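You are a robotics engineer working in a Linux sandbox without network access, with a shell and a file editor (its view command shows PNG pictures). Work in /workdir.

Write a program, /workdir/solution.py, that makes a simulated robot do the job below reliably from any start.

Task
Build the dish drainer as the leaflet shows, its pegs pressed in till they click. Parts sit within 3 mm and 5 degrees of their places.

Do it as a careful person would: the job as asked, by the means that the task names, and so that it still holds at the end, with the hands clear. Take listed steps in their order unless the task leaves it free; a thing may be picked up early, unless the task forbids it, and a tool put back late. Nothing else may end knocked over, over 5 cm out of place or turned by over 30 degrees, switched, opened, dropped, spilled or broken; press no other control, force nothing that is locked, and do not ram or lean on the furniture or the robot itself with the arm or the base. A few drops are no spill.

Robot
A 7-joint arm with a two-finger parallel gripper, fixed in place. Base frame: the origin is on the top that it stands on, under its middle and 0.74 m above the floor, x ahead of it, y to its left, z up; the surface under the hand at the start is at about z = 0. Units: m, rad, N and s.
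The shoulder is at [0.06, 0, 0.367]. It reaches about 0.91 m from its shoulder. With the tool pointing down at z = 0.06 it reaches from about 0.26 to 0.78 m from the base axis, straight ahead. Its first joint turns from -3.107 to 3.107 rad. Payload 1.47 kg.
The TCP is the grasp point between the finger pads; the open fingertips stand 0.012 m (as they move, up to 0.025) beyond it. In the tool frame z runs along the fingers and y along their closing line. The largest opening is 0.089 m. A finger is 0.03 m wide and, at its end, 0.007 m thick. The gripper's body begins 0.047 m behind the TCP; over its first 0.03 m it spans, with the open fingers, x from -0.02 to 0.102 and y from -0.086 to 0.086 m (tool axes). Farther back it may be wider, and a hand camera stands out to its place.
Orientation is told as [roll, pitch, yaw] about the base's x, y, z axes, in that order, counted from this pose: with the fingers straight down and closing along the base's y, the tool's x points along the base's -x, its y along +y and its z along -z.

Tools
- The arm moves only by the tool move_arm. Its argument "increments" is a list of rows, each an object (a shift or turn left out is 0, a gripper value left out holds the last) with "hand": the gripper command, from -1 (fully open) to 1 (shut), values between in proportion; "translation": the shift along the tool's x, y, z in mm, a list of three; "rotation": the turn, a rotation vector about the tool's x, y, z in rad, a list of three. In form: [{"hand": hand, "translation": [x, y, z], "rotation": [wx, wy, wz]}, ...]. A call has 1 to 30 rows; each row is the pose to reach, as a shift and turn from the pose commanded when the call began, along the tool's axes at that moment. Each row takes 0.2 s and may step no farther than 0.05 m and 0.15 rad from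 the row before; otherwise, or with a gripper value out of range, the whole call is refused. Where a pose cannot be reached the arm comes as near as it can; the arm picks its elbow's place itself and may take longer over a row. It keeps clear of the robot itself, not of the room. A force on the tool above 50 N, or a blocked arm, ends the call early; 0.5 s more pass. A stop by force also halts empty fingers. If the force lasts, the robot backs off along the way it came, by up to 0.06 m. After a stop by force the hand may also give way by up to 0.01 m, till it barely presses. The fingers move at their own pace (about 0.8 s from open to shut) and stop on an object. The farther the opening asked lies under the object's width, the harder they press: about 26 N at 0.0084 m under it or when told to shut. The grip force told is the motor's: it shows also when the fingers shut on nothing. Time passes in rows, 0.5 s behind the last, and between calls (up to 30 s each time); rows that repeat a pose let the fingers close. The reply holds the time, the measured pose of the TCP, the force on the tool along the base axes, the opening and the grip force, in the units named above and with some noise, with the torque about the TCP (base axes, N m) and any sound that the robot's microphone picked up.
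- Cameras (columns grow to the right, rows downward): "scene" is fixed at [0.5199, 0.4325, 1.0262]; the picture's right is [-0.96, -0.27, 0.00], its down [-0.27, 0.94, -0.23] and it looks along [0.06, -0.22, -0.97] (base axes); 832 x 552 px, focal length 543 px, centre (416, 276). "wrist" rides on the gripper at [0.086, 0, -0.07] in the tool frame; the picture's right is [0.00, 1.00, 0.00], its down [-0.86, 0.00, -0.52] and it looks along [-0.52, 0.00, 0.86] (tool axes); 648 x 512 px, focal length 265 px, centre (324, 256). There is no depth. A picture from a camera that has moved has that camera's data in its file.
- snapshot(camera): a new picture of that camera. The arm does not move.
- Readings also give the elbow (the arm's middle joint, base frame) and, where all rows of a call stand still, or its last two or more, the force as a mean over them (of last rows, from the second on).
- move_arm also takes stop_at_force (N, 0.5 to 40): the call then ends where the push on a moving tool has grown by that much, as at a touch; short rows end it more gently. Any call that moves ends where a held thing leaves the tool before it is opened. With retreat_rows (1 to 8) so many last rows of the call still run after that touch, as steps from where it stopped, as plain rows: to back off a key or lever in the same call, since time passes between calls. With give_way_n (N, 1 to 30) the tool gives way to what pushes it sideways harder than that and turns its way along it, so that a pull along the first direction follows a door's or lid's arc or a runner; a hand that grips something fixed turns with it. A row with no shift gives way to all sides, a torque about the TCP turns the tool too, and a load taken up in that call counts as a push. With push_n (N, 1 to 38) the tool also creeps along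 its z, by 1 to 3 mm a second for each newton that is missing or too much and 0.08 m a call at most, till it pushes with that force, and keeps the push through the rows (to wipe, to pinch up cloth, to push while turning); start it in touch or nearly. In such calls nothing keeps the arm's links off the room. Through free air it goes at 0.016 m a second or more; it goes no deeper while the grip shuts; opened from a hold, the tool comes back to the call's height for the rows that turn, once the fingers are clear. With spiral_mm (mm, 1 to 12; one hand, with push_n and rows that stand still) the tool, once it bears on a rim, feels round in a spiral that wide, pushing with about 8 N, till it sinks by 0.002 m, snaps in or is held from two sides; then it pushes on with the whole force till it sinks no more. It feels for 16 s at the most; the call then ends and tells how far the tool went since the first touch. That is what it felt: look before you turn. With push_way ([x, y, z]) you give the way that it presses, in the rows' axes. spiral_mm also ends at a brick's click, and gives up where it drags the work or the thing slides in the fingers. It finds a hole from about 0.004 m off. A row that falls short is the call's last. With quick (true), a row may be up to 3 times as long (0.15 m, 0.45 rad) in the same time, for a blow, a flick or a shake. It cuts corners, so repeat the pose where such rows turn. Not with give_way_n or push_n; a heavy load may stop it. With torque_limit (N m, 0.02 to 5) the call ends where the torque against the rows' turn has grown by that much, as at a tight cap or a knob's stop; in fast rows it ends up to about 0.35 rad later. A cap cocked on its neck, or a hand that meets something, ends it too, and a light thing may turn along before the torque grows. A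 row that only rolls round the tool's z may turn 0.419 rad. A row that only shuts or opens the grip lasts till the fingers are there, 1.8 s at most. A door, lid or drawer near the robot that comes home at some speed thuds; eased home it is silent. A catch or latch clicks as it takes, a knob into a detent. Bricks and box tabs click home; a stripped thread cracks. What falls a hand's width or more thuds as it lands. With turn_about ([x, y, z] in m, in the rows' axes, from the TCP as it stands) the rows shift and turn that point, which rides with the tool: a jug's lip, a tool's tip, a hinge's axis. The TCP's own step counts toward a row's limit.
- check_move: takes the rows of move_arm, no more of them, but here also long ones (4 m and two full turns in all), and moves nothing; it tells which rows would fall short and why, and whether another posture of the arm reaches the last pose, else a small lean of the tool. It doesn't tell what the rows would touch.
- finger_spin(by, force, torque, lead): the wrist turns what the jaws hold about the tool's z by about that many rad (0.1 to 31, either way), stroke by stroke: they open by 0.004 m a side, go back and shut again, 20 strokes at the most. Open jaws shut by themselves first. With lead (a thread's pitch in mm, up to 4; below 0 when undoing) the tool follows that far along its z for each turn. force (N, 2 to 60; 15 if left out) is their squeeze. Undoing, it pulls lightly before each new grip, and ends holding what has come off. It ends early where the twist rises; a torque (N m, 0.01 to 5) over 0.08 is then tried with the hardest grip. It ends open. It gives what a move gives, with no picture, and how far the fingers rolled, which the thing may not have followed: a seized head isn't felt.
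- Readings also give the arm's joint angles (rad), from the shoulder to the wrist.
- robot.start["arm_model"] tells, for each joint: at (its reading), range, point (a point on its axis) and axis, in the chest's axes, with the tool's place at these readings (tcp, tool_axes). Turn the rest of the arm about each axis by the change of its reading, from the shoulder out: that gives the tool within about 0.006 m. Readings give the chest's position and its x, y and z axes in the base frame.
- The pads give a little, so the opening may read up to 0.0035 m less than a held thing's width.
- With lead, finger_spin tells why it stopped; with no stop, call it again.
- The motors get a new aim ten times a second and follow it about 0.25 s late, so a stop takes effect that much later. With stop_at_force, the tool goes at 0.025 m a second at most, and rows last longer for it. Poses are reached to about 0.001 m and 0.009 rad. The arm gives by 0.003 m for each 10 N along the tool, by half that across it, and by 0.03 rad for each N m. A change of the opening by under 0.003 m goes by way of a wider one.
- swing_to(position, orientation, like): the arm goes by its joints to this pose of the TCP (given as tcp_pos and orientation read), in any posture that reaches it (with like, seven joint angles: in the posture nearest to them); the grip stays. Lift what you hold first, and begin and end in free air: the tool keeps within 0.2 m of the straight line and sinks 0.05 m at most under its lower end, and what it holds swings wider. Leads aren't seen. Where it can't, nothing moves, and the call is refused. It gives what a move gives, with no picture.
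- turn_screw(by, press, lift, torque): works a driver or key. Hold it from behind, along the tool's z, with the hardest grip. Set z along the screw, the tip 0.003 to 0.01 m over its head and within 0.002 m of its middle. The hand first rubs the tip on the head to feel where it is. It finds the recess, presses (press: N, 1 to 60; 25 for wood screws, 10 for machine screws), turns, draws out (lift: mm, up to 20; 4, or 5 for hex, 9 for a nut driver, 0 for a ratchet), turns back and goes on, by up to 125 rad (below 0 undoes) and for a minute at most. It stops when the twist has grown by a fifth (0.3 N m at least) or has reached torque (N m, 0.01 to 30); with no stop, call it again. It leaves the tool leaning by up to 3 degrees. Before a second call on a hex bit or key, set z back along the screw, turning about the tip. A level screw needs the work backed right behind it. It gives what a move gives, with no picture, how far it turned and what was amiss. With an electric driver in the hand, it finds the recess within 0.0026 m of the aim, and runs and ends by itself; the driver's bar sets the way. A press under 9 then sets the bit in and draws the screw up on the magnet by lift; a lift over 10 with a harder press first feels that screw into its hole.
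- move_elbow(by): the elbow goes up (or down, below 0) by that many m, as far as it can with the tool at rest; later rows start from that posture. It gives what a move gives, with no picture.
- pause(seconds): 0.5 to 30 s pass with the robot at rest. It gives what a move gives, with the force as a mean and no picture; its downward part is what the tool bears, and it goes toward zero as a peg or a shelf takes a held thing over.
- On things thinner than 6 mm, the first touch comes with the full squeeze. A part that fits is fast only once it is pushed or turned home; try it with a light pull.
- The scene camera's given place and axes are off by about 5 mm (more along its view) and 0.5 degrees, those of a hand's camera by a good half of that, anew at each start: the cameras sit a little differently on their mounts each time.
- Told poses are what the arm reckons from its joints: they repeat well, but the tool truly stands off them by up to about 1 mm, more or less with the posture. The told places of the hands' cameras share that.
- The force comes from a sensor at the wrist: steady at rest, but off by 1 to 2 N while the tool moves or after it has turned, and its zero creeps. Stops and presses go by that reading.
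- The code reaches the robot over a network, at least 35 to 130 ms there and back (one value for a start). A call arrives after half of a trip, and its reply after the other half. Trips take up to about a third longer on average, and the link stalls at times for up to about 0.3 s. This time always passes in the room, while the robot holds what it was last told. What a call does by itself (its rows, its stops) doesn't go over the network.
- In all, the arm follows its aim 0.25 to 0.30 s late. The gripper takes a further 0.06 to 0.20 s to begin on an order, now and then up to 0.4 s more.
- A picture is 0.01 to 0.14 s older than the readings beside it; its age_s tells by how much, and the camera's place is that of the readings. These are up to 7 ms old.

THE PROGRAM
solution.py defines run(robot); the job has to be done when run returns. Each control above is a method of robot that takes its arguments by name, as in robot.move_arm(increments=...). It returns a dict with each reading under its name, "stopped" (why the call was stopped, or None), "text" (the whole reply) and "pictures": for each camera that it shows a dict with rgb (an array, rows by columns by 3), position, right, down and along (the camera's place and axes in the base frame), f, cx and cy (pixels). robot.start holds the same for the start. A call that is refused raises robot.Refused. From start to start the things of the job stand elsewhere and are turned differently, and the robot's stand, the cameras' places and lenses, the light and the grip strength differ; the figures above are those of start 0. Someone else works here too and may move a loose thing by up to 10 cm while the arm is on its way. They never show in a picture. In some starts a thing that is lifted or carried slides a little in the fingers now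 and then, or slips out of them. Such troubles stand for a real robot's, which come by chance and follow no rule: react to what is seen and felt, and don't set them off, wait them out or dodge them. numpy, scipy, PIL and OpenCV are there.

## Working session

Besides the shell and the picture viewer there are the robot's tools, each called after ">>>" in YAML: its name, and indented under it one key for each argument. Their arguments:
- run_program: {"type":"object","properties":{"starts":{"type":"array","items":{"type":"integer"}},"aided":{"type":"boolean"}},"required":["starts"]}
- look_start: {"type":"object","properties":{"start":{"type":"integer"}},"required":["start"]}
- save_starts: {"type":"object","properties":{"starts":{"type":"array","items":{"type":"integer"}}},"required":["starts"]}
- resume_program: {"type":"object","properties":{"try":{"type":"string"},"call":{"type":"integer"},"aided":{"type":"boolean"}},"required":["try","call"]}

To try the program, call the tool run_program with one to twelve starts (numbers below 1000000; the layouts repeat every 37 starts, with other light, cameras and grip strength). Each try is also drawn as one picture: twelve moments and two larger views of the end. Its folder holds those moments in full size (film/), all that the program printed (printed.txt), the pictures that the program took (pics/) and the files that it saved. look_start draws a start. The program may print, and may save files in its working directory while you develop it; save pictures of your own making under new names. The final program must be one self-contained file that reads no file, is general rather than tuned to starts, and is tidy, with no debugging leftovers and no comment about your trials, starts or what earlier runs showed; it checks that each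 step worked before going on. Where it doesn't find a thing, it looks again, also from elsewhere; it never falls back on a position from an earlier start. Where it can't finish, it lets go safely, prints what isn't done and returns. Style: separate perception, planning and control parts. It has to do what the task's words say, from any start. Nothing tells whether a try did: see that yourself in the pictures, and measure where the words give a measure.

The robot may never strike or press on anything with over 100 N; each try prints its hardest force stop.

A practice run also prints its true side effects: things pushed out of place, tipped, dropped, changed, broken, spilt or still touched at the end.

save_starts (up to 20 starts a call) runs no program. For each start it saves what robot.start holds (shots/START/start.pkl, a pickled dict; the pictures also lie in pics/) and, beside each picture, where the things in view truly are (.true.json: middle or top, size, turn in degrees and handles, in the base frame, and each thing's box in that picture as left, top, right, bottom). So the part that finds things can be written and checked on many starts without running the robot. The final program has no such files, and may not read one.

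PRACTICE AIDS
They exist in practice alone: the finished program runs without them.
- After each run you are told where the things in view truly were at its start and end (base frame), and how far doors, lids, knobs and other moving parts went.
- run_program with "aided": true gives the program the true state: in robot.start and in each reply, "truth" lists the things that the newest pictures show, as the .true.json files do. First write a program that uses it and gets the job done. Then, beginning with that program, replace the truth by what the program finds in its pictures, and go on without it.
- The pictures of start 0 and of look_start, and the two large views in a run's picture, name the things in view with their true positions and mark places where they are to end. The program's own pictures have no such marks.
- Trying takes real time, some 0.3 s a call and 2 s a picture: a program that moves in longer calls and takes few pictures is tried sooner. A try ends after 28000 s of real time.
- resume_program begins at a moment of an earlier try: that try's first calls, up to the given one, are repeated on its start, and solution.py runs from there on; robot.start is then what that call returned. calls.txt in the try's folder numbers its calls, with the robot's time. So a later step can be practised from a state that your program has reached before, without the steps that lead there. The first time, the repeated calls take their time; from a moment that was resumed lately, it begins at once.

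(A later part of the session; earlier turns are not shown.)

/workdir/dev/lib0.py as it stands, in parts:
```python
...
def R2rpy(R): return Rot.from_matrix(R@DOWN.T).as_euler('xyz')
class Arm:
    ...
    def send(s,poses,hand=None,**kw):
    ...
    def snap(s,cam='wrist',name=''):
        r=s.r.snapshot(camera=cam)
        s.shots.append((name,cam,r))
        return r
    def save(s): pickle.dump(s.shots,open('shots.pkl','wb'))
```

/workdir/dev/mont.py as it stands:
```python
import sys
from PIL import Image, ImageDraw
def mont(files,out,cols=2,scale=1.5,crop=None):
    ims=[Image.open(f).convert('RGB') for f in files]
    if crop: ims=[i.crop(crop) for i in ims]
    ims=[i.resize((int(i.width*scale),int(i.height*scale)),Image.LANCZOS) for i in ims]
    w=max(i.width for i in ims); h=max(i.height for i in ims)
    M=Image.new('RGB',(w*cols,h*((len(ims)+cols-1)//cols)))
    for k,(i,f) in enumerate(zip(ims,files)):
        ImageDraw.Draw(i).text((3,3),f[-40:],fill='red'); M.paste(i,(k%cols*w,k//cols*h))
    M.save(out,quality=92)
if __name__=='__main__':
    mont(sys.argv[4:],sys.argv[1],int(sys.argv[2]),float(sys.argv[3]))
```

View /tmp/a.jpg

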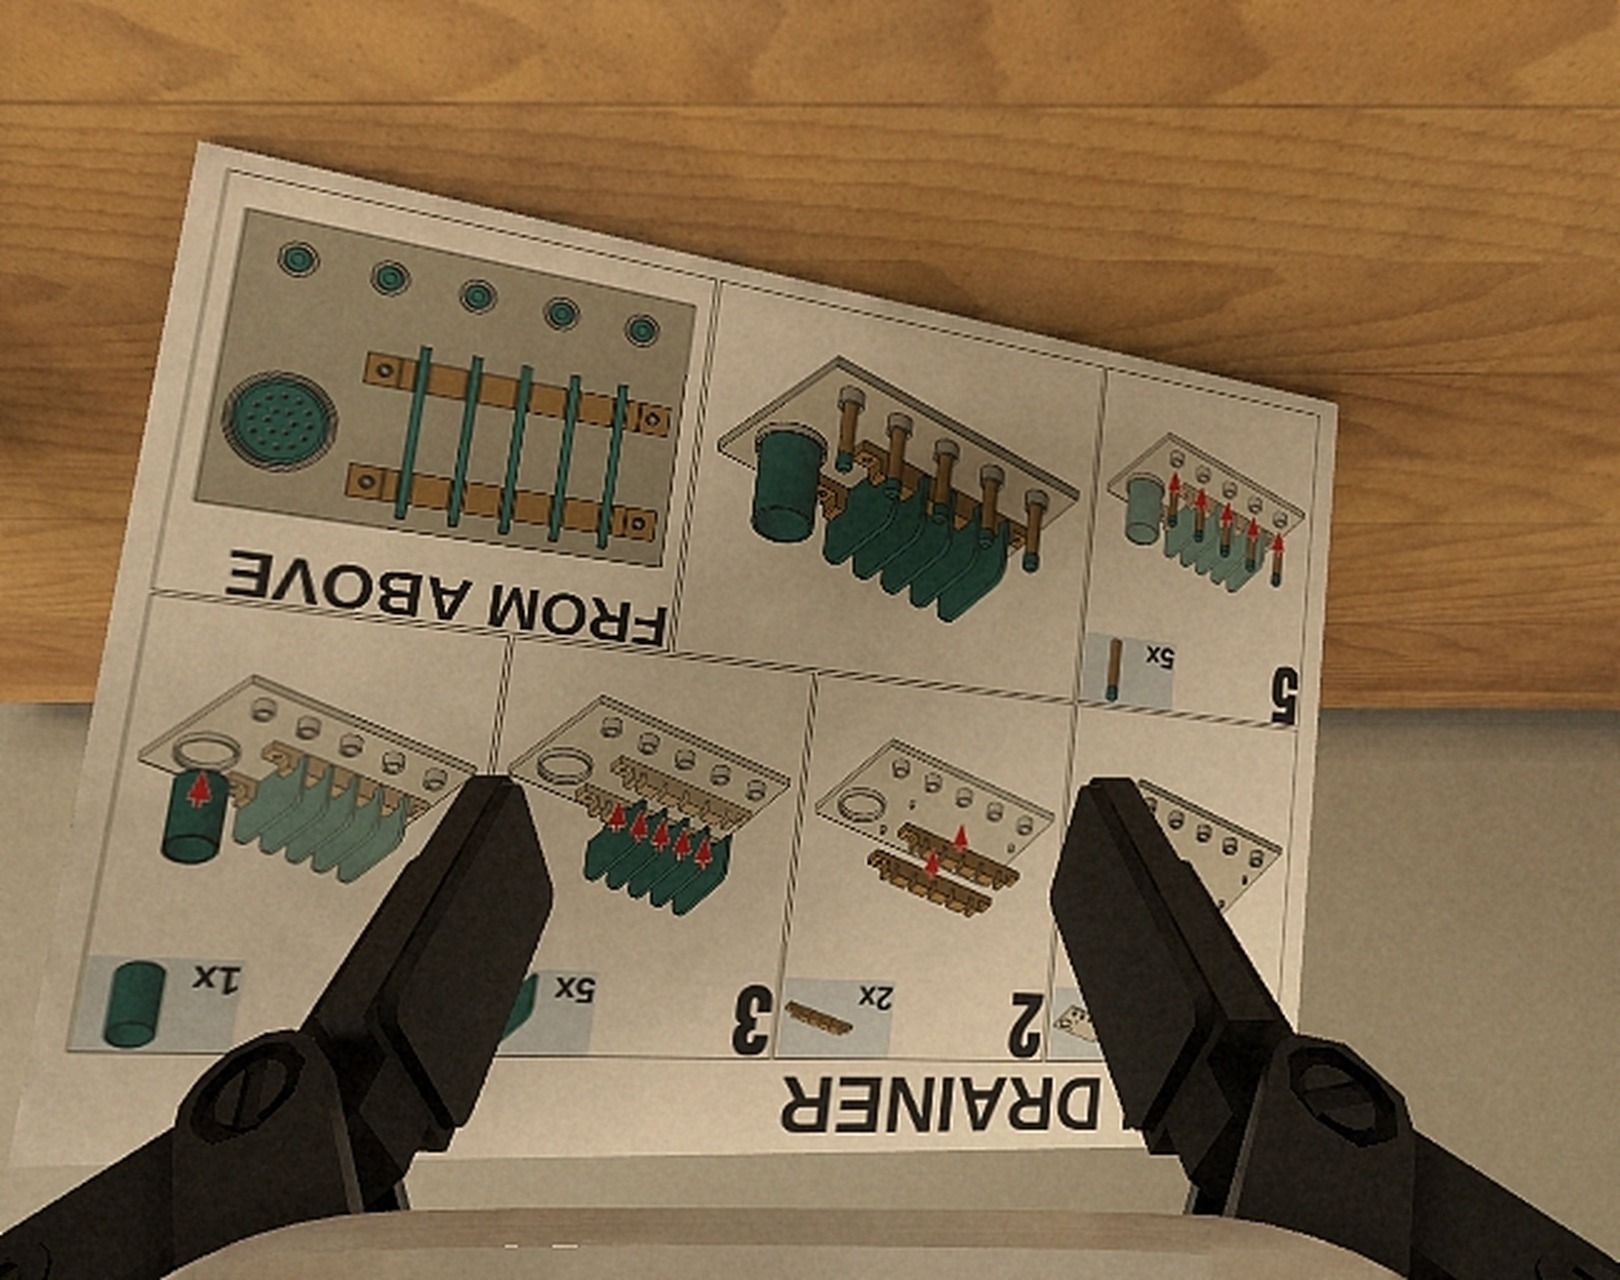

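View /tmp/b.jpg

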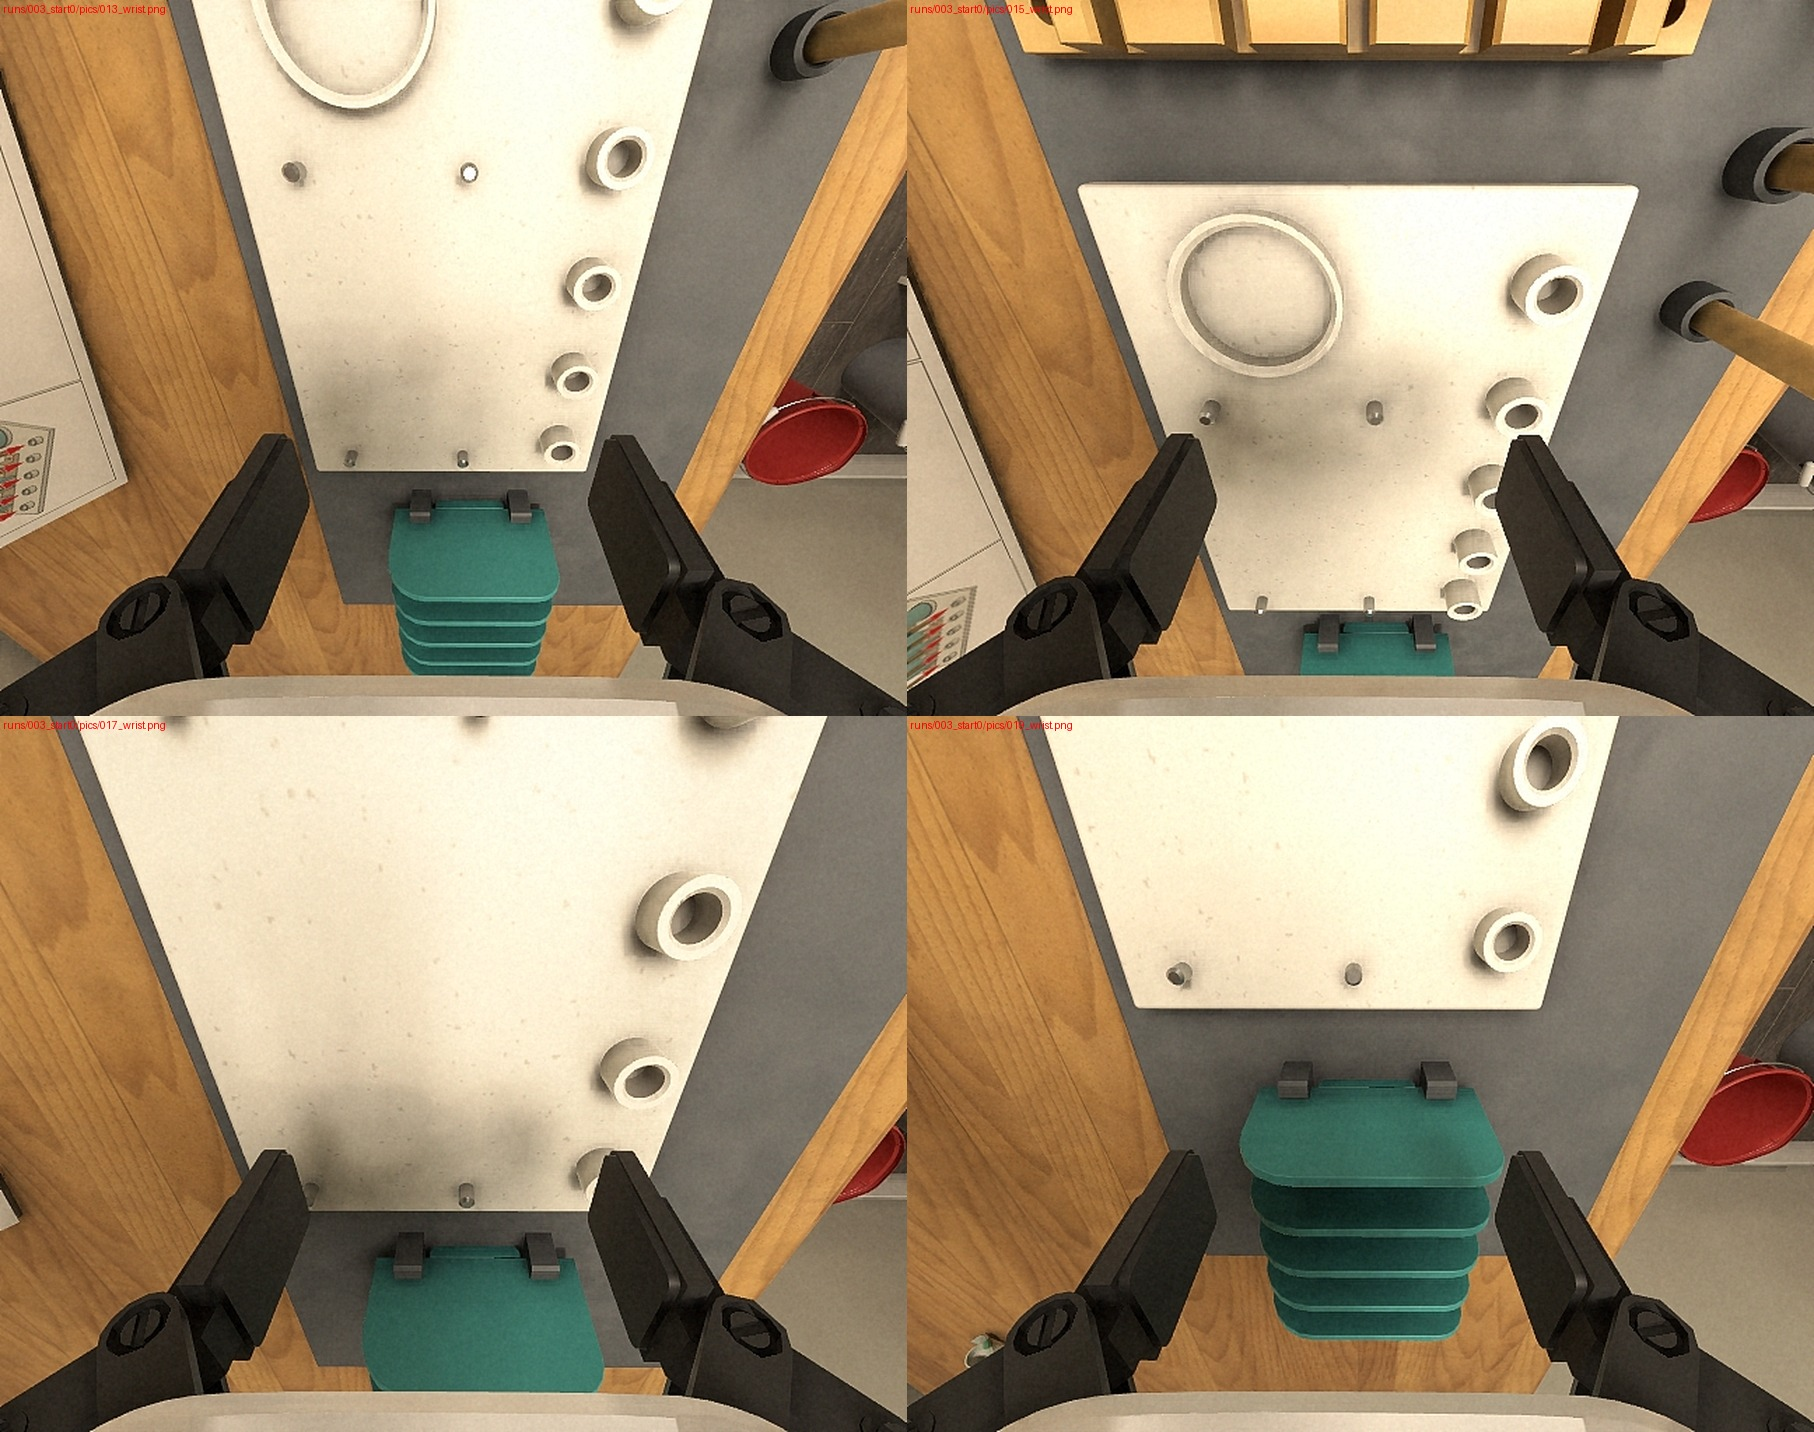

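```bash
cd /workdir; cat > dev/kin.py <<'E'
import numpy as np, pickle
from lib0 import *
class Kin:
    def __init__(s,start):
        m=start['arm_model']; c=np.array(start['chest position'])
        s.q0=np.array(m['at']); s.lo,s.hi=np.array(m['range']).T
        s.pt=np.array(m['point'])+c; s.ax=np.array(m['axis']); s.ax/=np.linalg.norm(s.ax,axis=1)[:,None]
        s.tcp=np.array(m['tcp'])+c; s.R=Rot.from_matrix(np.array(m['tool_axes']).T).as_matrix()
    def fk(s,q):
        R=np.eye(3); t=np.zeros(3); P=[];A=[]
        Q=Rot.from_rotvec(s.ax*(q-s.q0)[:,None]).as_matrix()
        for i in range(7):
            P.append(R@s.pt[i]+t); A.append(R@s.ax[i])
            t=t+R@(s.pt[i]-Q[i]@s.pt[i]); R=R@Q[i]
        return R@s.tcp+t,R@s.R,np.array(P),np.array(A)
    def ik(s,p,R,q,it=100):
        q=np.array(q,float)
        for _ in range(it):
            pp,RR,P,A=s.fk(q)
            e=np.r_[p-pp,0.3*Rot.from_matrix(R@RR.T).as_rotvec()]
            if np.linalg.norm(e)<1e-5: break
            J=np.r_[np.cross(A,pp-P).T,0.3*A.T]
            dq=J.T@np.linalg.solve(J@J.T+1e-4*np.eye(6),e)
            dq*=min(1,0.3/np.abs(dq).max())
            q=np.clip(q+dq,s.lo,s.hi)
        return q,np.linalg.norm(e)
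E
cat > /tmp/k.py <<'E'
import sys; sys.path.insert(0,'/workdir/dev')
from kin import *
np.set_printoptions(precision=4,suppress=True,linewidth=150)
for s in range(37):
    d=pickle.load(open(f'shots/{s}/start.pkl','rb')); k=Kin(d)
    p,R,P,A=k.fk(np.zeros(7))
    print(s,d['joint angles'],d['elbow'],d['chest position'],p)
print(P,A,R)
E
python3 /tmp/k.py
```

```text
0 [1.513, -0.579, -1.23, 2.318, -0.609, 1.121, -2.505] [0.101, -0.1481, 0.6219] [0.0001, -0.0, 0.367] [-0.0409 -0.0001  1.2493]
1 [0.904, -0.105, 0.099, 2.126, 0.012, 1.117, -2.145] [0.0691, 0.0199, 0.6641] [-0.0001, 0.0, 0.367] [-0.041  -0.0001  1.2494]
2 [1.299, -0.466, -0.826, 2.243, -0.356, 1.248, -2.496] [0.0699, -0.1071, 0.645] [0.0, 0.0, 0.367] [-0.041   0.0001  1.2494]
3 [1.778, -0.89, -1.283, 2.103, -0.852, 1.44, -2.349] [0.154, -0.203, 0.5629] [0.0002, -0.0002, 0.3669] [-0.0407 -0.0002  1.2491]
4 [0.59, 0.056, 0.127, 2.019, -0.009, 1.066, -2.421] [0.113, 0.044, 0.6568] [0.0001, -0.0001, 0.367] [-0.041  -0.0001  1.2493]
5 [-1.042, -0.251, 0.641, 2.276, 0.169, 1.075, 2.642] [0.071, 0.0442, 0.661] [0.0001, 0.0, 0.3669] [-0.0407  0.0001  1.2493]
6 [0.977, -0.096, 0.105, 2.29, 0.012, 0.948, -2.066] [0.0689, 0.0229, 0.664] [0.0, 0.0001, 0.367] [-0.0408  0.0001  1.2493]
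7 [1.524, -0.813, -1.038, 2.323, -0.695, 1.37, -2.314] [0.0958, -0.1962, 0.5881] [0.0, -0.0, 0.3669] [-0.0409 -0.0001  1.2492]
8 [0.6, 0.051, 0.106, 1.951, -0.005, 1.14, -2.433] [0.112, 0.0429, 0.6569] [0.0, -0.0, 0.367] [-0.041   0.0001  1.2494]
9 [-0.445, -0.04, 0.089, 2.297, 0.005, 0.883, 2.782] [0.099, -0.013, 0.6619] [-0.0001, 0.0001, 0.3669] [-0.0409  0.0002  1.2492]
10 [1.012, -0.408, -0.449, 2.358, -0.188, 1.162, -2.47] [0.0411, -0.0741, 0.6551] [-0.0, -0.0001, 0.3669] [-0.041  -0.0001  1.2493]
11 [-1.937, -0.824, 1.328, 1.925, 0.796, 1.501, 2.354] [0.1819, 0.175, 0.5752] [-0.0001, -0.0001, 0.3672] [-0.0409 -0.0002  1.2496]
12 [1.04, -0.232, -0.482, 2.224, -0.119, 1.127, -2.52] [0.0699, -0.0319, 0.6629] [-0.0, -0.0, 0.367] [-0.0409  0.0001  1.2494]
13 [1.335, -0.59, -1.227, 2.318, -0.618, 1.131, -2.677] [0.073, -0.1559, 0.62] [0.0001, 0.0, 0.367] [-0.041   0.      1.2492]
14 [1.093, -0.553, -0.668, 2.608, -0.393, 1.021, -2.428] [0.034, -0.1209, 0.638] [0.0001, -0.0001, 0.367] [-0.0407 -0.0002  1.2493]
15 [-0.908, -0.215, 0.459, 2.281, 0.108, 1.058, 2.63] [0.0681, 0.027, 0.6628] [0.0, -0.0002, 0.3672] [-0.0412 -0.0001  1.2495]
16 [1.578, -0.637, -1.176, 2.26, -0.621, 1.23, -2.423] [0.1091, -0.158, 0.6149] [-0.0001, -0.0, 0.3671] [-0.041  -0.0001  1.2494]
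17 [0.698, -0.141, -0.176, 2.232, -0.028, 1.049, -2.602] [0.073, -0.001, 0.6639] [0.0001, -0.0001, 0.367] [-0.0409 -0.0001  1.2494]
18 [-1.749, -0.949, 1.246, 2.258, 0.897, 1.4, 2.229] [0.1499, 0.2159, 0.551] [0.0, -0.0, 0.367] [-0.0411 -0.0002  1.2494]
19 [1.555, -0.511, -1.244, 2.339, -0.562, 1.054, -2.485] [0.1081, -0.1291, 0.6309] [-0.0001, 0.0001, 0.3669] [-0.0413 -0.      1.2492]
20 [0.845, -0.003, 0.098, 2.285, 0.002, 0.86, -2.199] [0.0898, 0.042, 0.6601] [0.0001, -0.0002, 0.3671] [-0.041  -0.0002  1.2494]
21 [-0.918, -0.468, 0.248, 2.653, 0.138, 0.948, 2.365] [0.018, 0.0769, 0.6511] [0.0001, 0.0001, 0.3671] [-0.0409  0.0001  1.2495]
22 [-1.73, -0.941, 1.237, 2.251, 0.887, 1.403, 2.25] [0.1449, 0.2161, 0.5532] [0.0001, -0.0001, 0.367] [-0.0408 -0.0001  1.2493]
23 [-1.728, -0.939, 1.232, 2.248, 0.881, 1.41, 2.251] [0.1441, 0.2158, 0.5541] [-0.0001, 0.0, 0.367] [-0.0413  0.      1.2492]
24 [0.892, -0.227, -0.318, 2.182, -0.075, 1.178, -2.531] [0.0621, -0.0241, 0.664] [0.0, 0.0001, 0.3671] [-0.0411  0.0002  1.2493]
25 [1.566, -0.609, -1.267, 2.325, -0.653, 1.119, -2.459] [0.1089, -0.1548, 0.6161] [0.0, -0.0002, 0.3669] [-0.0409 -0.0003  1.2491]
26 [1.332, -0.476, -0.836, 2.243, -0.367, 1.251, -2.47] [0.073, -0.109, 0.6439] [-0.0002, -0.0001, 0.367] [-0.0413 -0.0002  1.2492]
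27 [1.278, -0.913, -0.984, 2.328, -0.724, 1.47, -2.517] [0.0401, -0.2179, 0.569] [-0.0001, -0.0, 0.3671] [-0.0409  0.0001  1.2495]
28 [-0.82, -0.187, 0.391, 2.318, 0.084, 0.998, 2.66] [0.0701, 0.018, 0.6641] [0.0001, -0.0001, 0.367] [-0.0409 -0.0002  1.2494]
29 [1.223, -0.508, -0.826, 2.512, -0.431, 1.031, -2.445] [0.0578, -0.1181, 0.6401] [-0.0, 0.0002, 0.3669] [-0.0409  0.0001  1.2492]
30 [-1.672, -0.913, 1.321, 2.311, 0.922, 1.3, 2.306] [0.1331, 0.218, 0.5559] [0.0, -0.0001, 0.367] [-0.0409 -0.0002  1.2493]
31 [0.731, -0.387, 0.129, 2.505, 0.058, 1.023, -2.32] [0.0091, -0.0372, 0.658] [0.0, -0.0, 0.3668] [-0.041  -0.      1.2491]
32 [0.723, -0.031, 0.138, 2.005, 0.005, 1.169, -2.285] [0.0869, 0.0339, 0.662] [-0.0001, 0.0, 0.367] [-0.041  -0.      1.2494]
33 [1.239, -0.347, -0.812, 2.52, -0.323, 0.892, -2.477] [0.075, -0.075, 0.6551] [0.0001, 0.0001, 0.367] [-0.041   0.0001  1.2494]
34 [1.086, 0.103, 0.101, 2.056, -0.012, 0.983, -1.948] [0.0941, 0.0749, 0.653] [-0.0001, -0.0001, 0.367] [-0.0412 -0.0001  1.2493]
35 [1.04, 0.82, -1.607, 2.044, 0.869, 1.279, 2.229] [0.2128, 0.1569, 0.568] [0.0001, 0.0001, 0.3671] [-0.0408  0.0002  1.2495]
36 [1.199, -0.562, -0.84, 2.564, -0.48, 1.031, -2.436] [0.0499, -0.1319, 0.634] [-0.0, 0.0001, 0.3669] [-0.0409  0.0001  1.2492]
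[[ 0.06    0.0001  0.3669]
 [ 0.06    0.0001  0.3669]
 [ 0.0601  0.0001  0.6599]
 [ 0.1125  0.0001  0.6599]
 [ 0.035   0.0001  1.0024]
 [ 0.035   0.0001  1.0024]
 [-0.041   0.0001  1.0994]] [[ 0.      0.      1.    ]
 [ 0.0001  1.      0.    ]
 [ 0.0001  0.      1.    ]
 [-0.      1.     -0.0001]
 [ 0.0001  0.0001  1.    ]
 [ 0.      1.     -0.0001]
 [ 0.0001  0.0001  1.    ]] [[-1.     -0.0001  0.0001]
 [ 0.0001 -1.      0.0001]
 [ 0.0001  0.0001  1.    ]]
```

```bash
cd /workdir; cat >> dev/kin.py <<'E'
def pose(yaw,lean=0,toward=0):
    """tool turned by yaw (deg), then its fingers leaned by lean toward the compass direction toward"""
    t=np.radians(toward); ax=np.array([np.sin(t),-np.cos(t),0])
    return rv(ax*np.radians(lean))@Rz(np.radians(yaw))@DOWN
def up_ik(k,p,R):
    best=None
    az=np.arctan2(p[1],p[0]-0.06)
    for j7 in (-2,0,2):
        q,e=k.ik(np.array(p),R,[az,0.2,0,1.9,0,1.0,j7])
        c=e*1000+abs(q[2])+0.2*abs(q[4])
        if best is None or c<best[0]: best=(c,q,e)
    return best[1],best[2]
def swing(a,k,p,R):
    q,e=up_ik(k,p,R)
    a.last=a.r.swing_to(position=[float(x) for x in p],orientation=[float(x) for x in R2rpy(R)],like=[float(x) for x in q])
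    a.p,a.R=np.array(p,float),R
    return a.last
def brief(r):
    return 't %.1f p %s o %s F %s T %s w %.4f g %.1f q %s %s'%(r['t'],r['tcp_pos'],r['orientation'],r['ft_force'],r['wrist_torque'],r['width'],r['gripper_force'],r['joint angles'],r['stopped'] or '')
E
cat > solution.py <<'E'
import sys,os
sys.path.insert(0,'/workdir/dev')
from kin import *
def run(robot):
    a=Arm(robot); k=Kin(robot.start)
    def v(p,R,name=''):
        r=a.go(p,R); a.send([(a.p,a.R)]*1); r=a.last; print(brief(r)); r=a.snap(name=name)
    a.go([0.6,0.14,0.2],pose(0)); v([0.66,0.145,0.08],pose(0,35,0),'fin face')
    v([0.70,0.145,0.125],pose(0,15,0),'fin face')
    a.go([0.5,0.14,0.25],pose(0))
    r=swing(a,k,[0.5,0.14,0.25],pose(180)); print(r['text'])
    for yaw in (180,135,90):
        v([0.5,0.13,0.15],pose(yaw),'base')
    v([0.53,0.15,0.10],pose(90),'base')
    v([0.73,0.15,0.15],pose(90),'fins')
    v([0.76,0.05,0.13],pose(90,25,90),'fins')
    v([0.73,0.15,0.17],pose(90),'fins')
    v([0.40,0.13,0.15],pose(90),'rail')
    v([0.33,0.13,0.13],pose(90),'rail')
    v([0.40,0.22,0.13],pose(90),'pegs')
    v([0.42,0.235,0.09],pose(90,30,90),'pegs')
    v([0.42,0.13,0.15],pose(135),'')
    v([0.32,0.13,0.13],pose(180),'rail')
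    v([0.33,0.13,0.07],pose(180),'rail')
    v([0.37,0.13,0.09],pose(180,30,180),'rail')
    v([0.28,0.11,0.12],pose(180,25,180),'pot')
    v([0.22,0.11,0.16],pose(180,25,180),'pot')
    v([0.45,0.13,0.15],pose(180),'base')
    v([0.55,0.13,0.15],pose(180),'base')
    v([0.55,0.13,0.15],pose(225),'base')
    v([0.53,0.11,0.14],pose(270),'base')
    v([0.60,0.11,0.09],pose(270),'base')
    a.go([0.5,0.13,0.2],pose(180))
    for lean in (0,10,20,30):
        for y in (0.005,0.105):
            p=np.array([0.198,y,0.085]); R=pose(180,lean,180)
            inc=[dict(translation=[float(x) for x in a.R.T@(p-a.p)*1000],rotation=[float(x) for x in Rot.from_matrix(a.R.T@R).as_rotvec()])]
            r=robot.check_move(increments=inc); print('pot',lean,y,r['text'],[k for k in r])
    for x in (0.768,0.802,0.836,0.87):
        for lean in (0,5,10,15,20,25,30):
            p=np.array([x,0.145,0.09]); R=pose(90,lean,0)
            inc=[dict(translation=[float(x) for x in a.R.T@(p-a.p)*1000],rotation=[float(x) for x in Rot.from_matrix(a.R.T@R).as_rotvec()])]
            r=robot.check_move(increments=inc); print('fin',x,lean,r['text'])
    for h in (-0.5,0,0.5,0.8,1):
        r=a.send([(a.p,a.R)]*3,hand=h); print(h,brief(r)); a.snap(name='hand%s'%h)
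    a.save()
E
```

```text
(no output)
```

>>> run_program:
  starts: [0]
  aided: true

```text
start 0: the program ran to its end; ended at 77 s after 122 calls; force stops 0; side effects: none; picture: runs/004_start0/film.png
truly, at the start (base frame, m): slotted rail middle [0.33, 0.13, 0.022], turned -90.0 degrees; slotted rail middle [0.272, 0.13, 0.022], turned -90.0 degrees; plate fin middle [0.87, 0.145, 0.048], turned -180.0 degrees; plate fin middle [0.836, 0.145, 0.048], turned -180.0 degrees; plate fin middle [0.802, 0.145, 0.048], turned -180.0 degrees; plate fin middle [0.768, 0.145, 0.048], turned -180.0 degrees; plate fin middle [0.734, 0.145, 0.048], turned -180.0 degrees; cutlery pot middle [0.198, 0.105, 0.056], turned -180.0 degrees; cup peg middle [0.43, 0.282, 0.054], turned -180.0 degrees; cup peg middle [0.372, 0.282, 0.054], turned -180.0 degrees; cup peg middle [0.314, 0.282, 0.054], turned -180.0 degrees; cup peg middle [0.256, 0.282, 0.054], turned -180.0 degrees; cup peg middle [0.198, 0.282, 0.054], turned -180.0 degrees; drainer base middle [0.53, 0.13, 0.024], turned -180.0 degrees; grey work board middle [0.53, 0.165, 0.016], turned -180.0 degrees; dish drainer leaflet middle [0.487, -0.188, 0.133], turned 167.0 degrees
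truly, at the end (base frame, m): slotted rail middle [0.33, 0.13, 0.022], turned -90.0 degrees; slotted rail middle [0.272, 0.13, 0.022], turned -90.0 degrees; plate fin middle [0.87, 0.145, 0.048], turned -180.0 degrees; plate fin middle [0.836, 0.145, 0.048], turned -180.0 degrees; plate fin middle [0.802, 0.145, 0.048], turned -180.0 degrees; plate fin middle [0.768, 0.145, 0.048], turned -180.0 degrees; plate fin middle [0.734, 0.145, 0.048], turned -180.0 degrees; cutlery pot middle [0.198, 0.105, 0.056], turned -180.0 degrees; cup peg middle [0.43, 0.282, 0.054], turned -180.0 degrees; cup peg middle [0.372, 0.282, 0.054], turned -180.0 degrees; cup peg middle [0.314, 0.282, 0.054], turned -180.0 degrees; cup peg middle [0.256, 0.282, 0.054], turned -180.0 degrees; cup peg middle [0.198, 0.282, 0.054], turned -180.0 degrees; drainer base middle [0.53, 0.13, 0.024], turned -180.0 degrees; grey work board middle [0.53, 0.165, 0.016], turned -180.0 degrees; dish drainer leaflet middle [0.487, -0.188, 0.133], turned 167.0 degrees
.049 m and 0.209 rad; no clear posture reaches the last pose from here; it does with the tool turned by [0.0, -0.524, 0.0] rad about the base axes)
fin 0.836 10 would fall short: row 1 (row 1: the arm is stretched; short by 0.029 m and 0.122 rad; no clear posture reaches the last pose from here; it does with the tool turned by [0.0, -0.524, 0.0] rad about the base axes)
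fin 0.836 15 would fall short: row 1 (row 1: the arm is stretched; short by 0.008 m and 0.035 rad; no clear posture reaches the last pose from here; it does with the tool turned by [0.0, -0.524, 0.0] rad about the base axes)
fin 0.836 20 every row is in reach
fin 0.836 25 every row is in reach
fin 0.836 30 every row is in reach
fin 0.87 0 would fall short: row 1 (row 1: the arm is stretched; short by 0.103 m and 0.401 rad; no clear posture reaches the last pose from here)
fin 0.87 5 would fall short: row 1 (row 1: the arm is stretched; short by 0.087 m and 0.349 rad; no clear posture reaches the last pose from here)
fin 0.87 10 would fall short: row 1 (row 1: the arm is stretched; short by 0.065 m and 0.262 rad; no clear posture reaches the last pose from here)
fin 0.87 15 would fall short: row 1 (row 1: the arm is stretched; short by 0.047 m and 0.175 rad; no clear posture reaches the last pose from here)
fin 0.87 20 would fall short: row 1 (row 1: the arm is stretched; short by 0.026 m and 0.105 rad; no clear posture reaches the last pose from here)
fin 0.87 25 would fall short: row 1 (row 1: the arm is stretched; short by 0.009 m and 0.035 rad; no clear posture reaches the last pose from here)
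fin 0.87 30 every row is in reach
-0.5 t 70.9 p [0.4999, 0.1295, 0.1997] o [-0.002, -0.002, -3.138] F [-1.4, 4.5, -3.9] T [-0.69, -0.19, 0.01] w 0.0669 g 0.1 q [0.12, 0.152, 0.168, 2.257, -0.035, 0.737, 0.309] 
0 t 72.5 p [0.4999, 0.1295, 0.1997] o [-0.002, -0.002, -3.138] F [-1.3, 4.5, -4.0] T [-0.68, -0.16, 0.01] w 0.0448 g 0.1 q [0.12, 0.152, 0.168, 2.257, -0.035, 0.735, 0.309] 
0.5 t 74.2 p [0.4999, 0.1295, 0.1996] o [-0.002, -0.002, -3.138] F [-1.3, 4.4, -3.9] T [-0.67, -0.17, 0.01] w 0.0221 g 0.2 q [0.12, 0.152, 0.168, 2.257, -0.035, 0.735, 0.309] 
0.8 t 75.6 p [0.4999, 0.1295, 0.1996] o [-0.002, -0.002, -3.138] F [-1.4, 4.3, -3.9] T [-0.65, -0.18, 0.01] w 0.0080 g 0.1 q [0.12, 0.152, 0.168, 2.257, -0.035, 0.735, 0.309] 
1 t 77.3 p [0.4999, 0.1294, 0.1995] o [-0.002, -0.002, -3.138] F [-1.5, 4.4, -3.8] T [-0.66, -0.2, 0.01] w 0.0000 g 20.9 q [0.12, 0.152, 0.168, 2.257, -0.035, 0.735, 0.309]
```

```bash
cd /workdir; cut -c1-230 runs/004_start0/printed.txt | head -62; P=runs/004_start0/pics; F=($(ls $P/*wrist.png)); echo ${#F[@]}; python3 dev/mont.py /tmp/a.jpg 3 1 ${F[@]:1:9};python3 dev/mont.py /tmp/b.jpg 3 1 ${F[@]:10:9}
```

```text
t 4.1 p [0.6598, 0.1452, 0.0802] o [0.002, -0.614, 0.0] F [0.1, 0.2, -0.2] T [-0.02, 0.0, 0.0] w 0.0888 g 0.0 q [2.697, -0.906, -2.424, 1.888, -1.969, 0.504, -1.422] 
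t 6.3 p [0.6997, 0.1448, 0.1248] o [0.0, -0.262, 0.0] F [0.2, 0.1, -0.2] T [-0.01, 0.02, 0.01] w 0.0888 g 0.1 q [2.674, -1.021, -2.222, 1.597, -1.166, 0.833, -2.248] 
t: 11.9
tcp_pos: [0.5001, 0.1398, 0.2495]
orientation: [0.002, -0.002, 3.14]
ft_force: [-1.6, 4.5, -3.7]
wrist_torque: [-0.69, -0.21, 0.01]
width: 0.0888
gripper_force: 0.1
joint angles: [0.367, 0.072, -0.059, 2.192, 0.003, 0.88, 0.307]
elbow: [0.1291, 0.0229, 0.6562]
chest position: [0.0001, -0.0, 0.367]
chest axes: [[1.0, 0.0, 0.0], [0.0, 1.0, 0.0], [0.0, 0.0, 1.0]]
t 13.9 p [0.4998, 0.13, 0.1502] o [0.002, 0.0, 3.142] F [-1.4, 4.7, -3.9] T [-0.71, -0.19, 0.01] w 0.0888 g 0.1 q [0.347, 0.26, -0.058, 2.283, 0.023, 0.599, 0.272] 
t 16.6 p [0.5, 0.1296, 0.1504] o [0.0, -0.002, 2.356] F [-1.4, 4.2, -3.3] T [-0.64, -0.18, 0.0] w 0.0888 g 0.0 q [0.452, 0.264, -0.164, 2.283, 0.079, 0.6, 1.014] 
t 19.3 p [0.5001, 0.1296, 0.15] o [0.0, -0.003, 1.574] F [-0.9, 3.3, -2.7] T [-0.5, -0.11, 0.0] w 0.0888 g 0.1 q [0.562, 0.271, -0.272, 2.285, 0.134, 0.6, 1.754] 
t 21.1 p [0.5298, 0.1499, 0.0998] o [0.0, -0.003, 1.574] F [-0.9, 3.5, -2.6] T [-0.53, -0.11, 0.0] w 0.0888 g 0.1 q [0.534, 0.482, -0.22, 2.147, 0.209, 0.531, 1.726] 
t 23.6 p [0.73, 0.15, 0.15] o [0.0, -0.004, 1.574] F [-1.1, 3.3, -2.7] T [-0.5, -0.15, 0.01] w 0.0888 g 0.0 q [0.342, 0.983, -0.215, 1.084, 0.206, 1.093, 1.693] 
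t 26.0 p [0.76, 0.0496, 0.1304] o [-0.003, -0.433, 1.573] F [-1.4, 3.1, -2.8] T [-0.25, -0.17, -0.08] w 0.0888 g 0.0 q [-0.058, 1.119, 0.0, 0.922, 0.473, 1.168, 1.311] 
t 28.4 p [0.7304, 0.1498, 0.1705] o [0.0, -0.002, 1.572] F [-1.0, 3.1, -2.7] T [-0.48, -0.13, 0.01] w 0.0888 g 0.0 q [0.34, 0.958, -0.215, 1.068, 0.195, 1.133, 1.7] 
t 31.6 p [0.4002, 0.1298, 0.1497] o [0.0, -0.002, 1.572] F [-0.9, 3.2, -2.7] T [-0.49, -0.1, 0.0] w 0.0888 g 0.1 q [0.63, 0.01, -0.265, 2.63, 0.007, 0.501, 1.927] 
t 33.4 p [0.3299, 0.13, 0.1297] o [0.0, -0.002, 1.573] F [-0.9, 3.2, -2.8] T [-0.49, -0.11, 0.01] w 0.0888 g 0.1 q [0.646, -0.106, -0.211, 2.857, -0.058, 0.389, 2.058] 
t 35.6 p [0.3998, 0.22, 0.1302] o [0.0, -0.002, 1.572] F [-0.8, 3.3, -2.6] T [-0.49, -0.11, 0.0] w 0.0888 g 0.0 q [0.714, 0.178, -0.133, 2.491, 0.052, 0.475, 2.103] 
t 37.9 p [0.4202, 0.2353, 0.0902] o [0.002, -0.526, 1.574] F [-1.6, 3.1, -2.8] T [-0.19, -0.19, -0.11] w 0.0888 g 0.1 q [0.152, 0.372, 0.33, 2.431, 1.257, 0.372, 0.82] 
t 40.8 p [0.42, 0.1297, 0.15] o [0.002, -0.002, 2.353] F [-1.3, 4.3, -3.6] T [-0.65, -0.17, 0.01] w 0.0888 g 0.0 q [0.332, 0.061, 0.014, 2.562, 0.0, 0.518, 1.134] 
t 43.4 p [0.3203, 0.1301, 0.1298] o [0.002, 0.004, 3.138] F [-1.5, 4.5, -3.9] T [-0.68, -0.21, 0.0] w 0.0888 g 0.1 q [0.408, -0.133, 0.063, 2.887, 0.014, 0.386, 0.461] 
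t 45.3 p [0.3297, 0.13, 0.0702] o [0.002, 0.004, 3.138] F [-1.3, 4.6, -3.8] T [-0.71, -0.17, 0.0] w 0.0888 g 0.0 q [0.396, 0.173, 0.037, 2.84, -0.072, 0.126, 0.506] 
t 47.6 p [0.3702, 0.1297, 0.0898] o [-0.002, -0.527, -3.14] F [-2.2, 4.3, -4.0] T [-0.57, 0.03, 0.33] w 0.0888 g 0.0 q [0.164, 0.421, 0.141, 2.269, 0.117, 0.963, 0.215] 
t 49.8 p [0.2799, 0.1099, 0.1199] o [-0.002, -0.438, -3.14] F [-1.7, 4.2, -3.8] T [-0.57, 0.02, 0.27] w 0.0888 g 0.1 q [0.173, 0.045, 0.182, 2.684, 0.19, 0.836, 0.195] 
t 51.7 p [0.2202, 0.1103, 0.1597] o [-0.002, -0.438, -3.14] F [-1.7, 4.2, -3.7] T [-0.58, 0.02, 0.27] w 0.0888 g 0.0 q [0.223, -0.283, 0.216, 2.855, 0.281, 0.988, 0.211] 
t 54.5 p [0.4502, 0.1302, 0.1497] o [0.003, 0.002, 3.142] F [-1.3, 4.4, -3.7] T [-0.68, -0.17, 0.0] w 0.0888 g 0.0 q [0.141, 0.14, 0.176, 2.461, -0.054, 0.543, 0.363] 
t 56.7 p [0.5501, 0.1305, 0.1498] o [0.003, 0.002, 3.142] F [-1.6, 4.8, -3.7] T [-0.74, -0.21, 0.01] w 0.0888 g 0.1 q [0.126, 0.389, 0.14, 2.091, -0.091, 0.665, 0.326] 
t 59.4 p [0.5502, 0.1302, 0.1498] o [-0.002, 0.004, -2.358] F [-1.4, 4.2, -3.3] T [-0.64, -0.18, 0.0] w 0.0888 g 0.0 q [-0.01, 0.4, 0.276, 2.093, -0.166, 0.668, -0.41] 
t 62.0 p [0.5304, 0.1098, 0.1396] o [0.002, 0.002, -1.571] F [-1.0, 3.2, -2.6] T [-0.49, -0.13, 0.0] w 0.0888 g 0.1 q [-0.178, 0.377, 0.407, 2.189, -0.251, 0.616, -1.162] 
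t 63.9 p [0.6, 0.1095, 0.0896] o [0.002, 0.002, -1.571] F [-1.0, 3.3, -2.7] T [-0.5, -0.14, 0.0] w 0.0888 g 0.1 q [-0.112, 0.663, 0.328, 1.894, -0.337, 0.637, -1.147] 
pot 0 0.005 would fall short: row 1 (row 1: the arm would meet the robot's body; short by 0.074 m and 0.0 rad; another posture of the arm reaches the last pose) ['stopped', 'text', 'would fall short', 'truth', 'pictures']
pot 0 0.105 would fall short: row 1 (row 1: the arm would meet the robot's body; short by 0.019 m and 0.0 rad; another posture of the arm reaches the last pose) ['stopped', 'text', 'would fall short', 'truth', 'pictures']
pot 10 0.005 would fall short: row 1 (row 1: joint 4 at its end (1 is at the shoulder); short by 0.033 m and 0.017 rad; another posture of the arm reaches the last pose) ['stopped', 'text', 'would fall short', 'truth', 'pictures']
pot 10 0.105 every row is in reach ['stopped', 'text', 'every row is in reach', 'truth', 'pictures']
pot 20 0.005 every row is in reach ['stopped', 'text', 'every row is in reach', 'truth', 'pictures']
pot 20 0.105 every row is in reach ['stopped', 'text', 'every row is in reach', 'truth', 'pictures']
pot 30 0.005 every row is in reach ['stopped', 'text', 'every row is in reach', 'truth', 'pictures']
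pot 30 0.105 every row is in reach ['stopped', 'text', 'every row is in reach', 'truth', 'pictures']
fin 0.768 0 every row is in reach
fin 0.768 5 every row is in reach
fin 0.768 10 every row is in reach
fin 0.768 15 every row is in reach
fin 0.768 20 every row is in reach
fin 0.768 25 every row is in reach
fin 0.768 30 every row is in reach
fin 0.802 0 would fall short: row 1 (row 1: the arm is stretched; short by 0.034 m and 0.157 rad; no clear posture reaches the last pose from here; it does with the tool turned by [0.0, -0.524, 0.0] rad about the base axes)
fin 0.802 5 would fall short: row 1 (row 1: the arm is stretched; short by 0.013 m and 0.052 rad; no clear posture reaches the last pose from here; it does with the tool turned by [0.0, -0.524, 0.0] rad about the base axes)
fin 0.802 10 every row is in reach
fin 0.802 15 every row is in reach
fin 0.802 20 every row is in reach
fin 0.802 25 every row is in reach
fin 0.802 30 every row is in reach
fin 0.836 0 would fall short: row 1 (row 1: the arm is stretched; short by 0.069 m and 0.297 rad; no clear posture reaches the last pose from here)
fin 0.836 5 would fall short: row 1 (row 1: the arm is stretched; short by 0.049 m and 0.209 rad; no clear posture reaches the last pose from here; it does with the tool turned by [0.0, -0.524, 0.0] rad about the base axes)
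fin 0.836 10 would fall short: row 1 (row 1: the arm is stretched; short by 0.029 m and 0.122 rad; no clear posture reaches the last pose from here; it does with the tool turned by [0.0, -0.524, 0.0] rad about the base axes)
fin 0.836 15 would fall short: row 1 (row 1: the arm is stretched; short by 0.008 m and 0.035 rad; no clear posture reaches the last pose from here; it does with the tool turned by [0.0, -0.524, 0.0] rad about the base axes)
fin 0.836 20 every row is in reach
30
```

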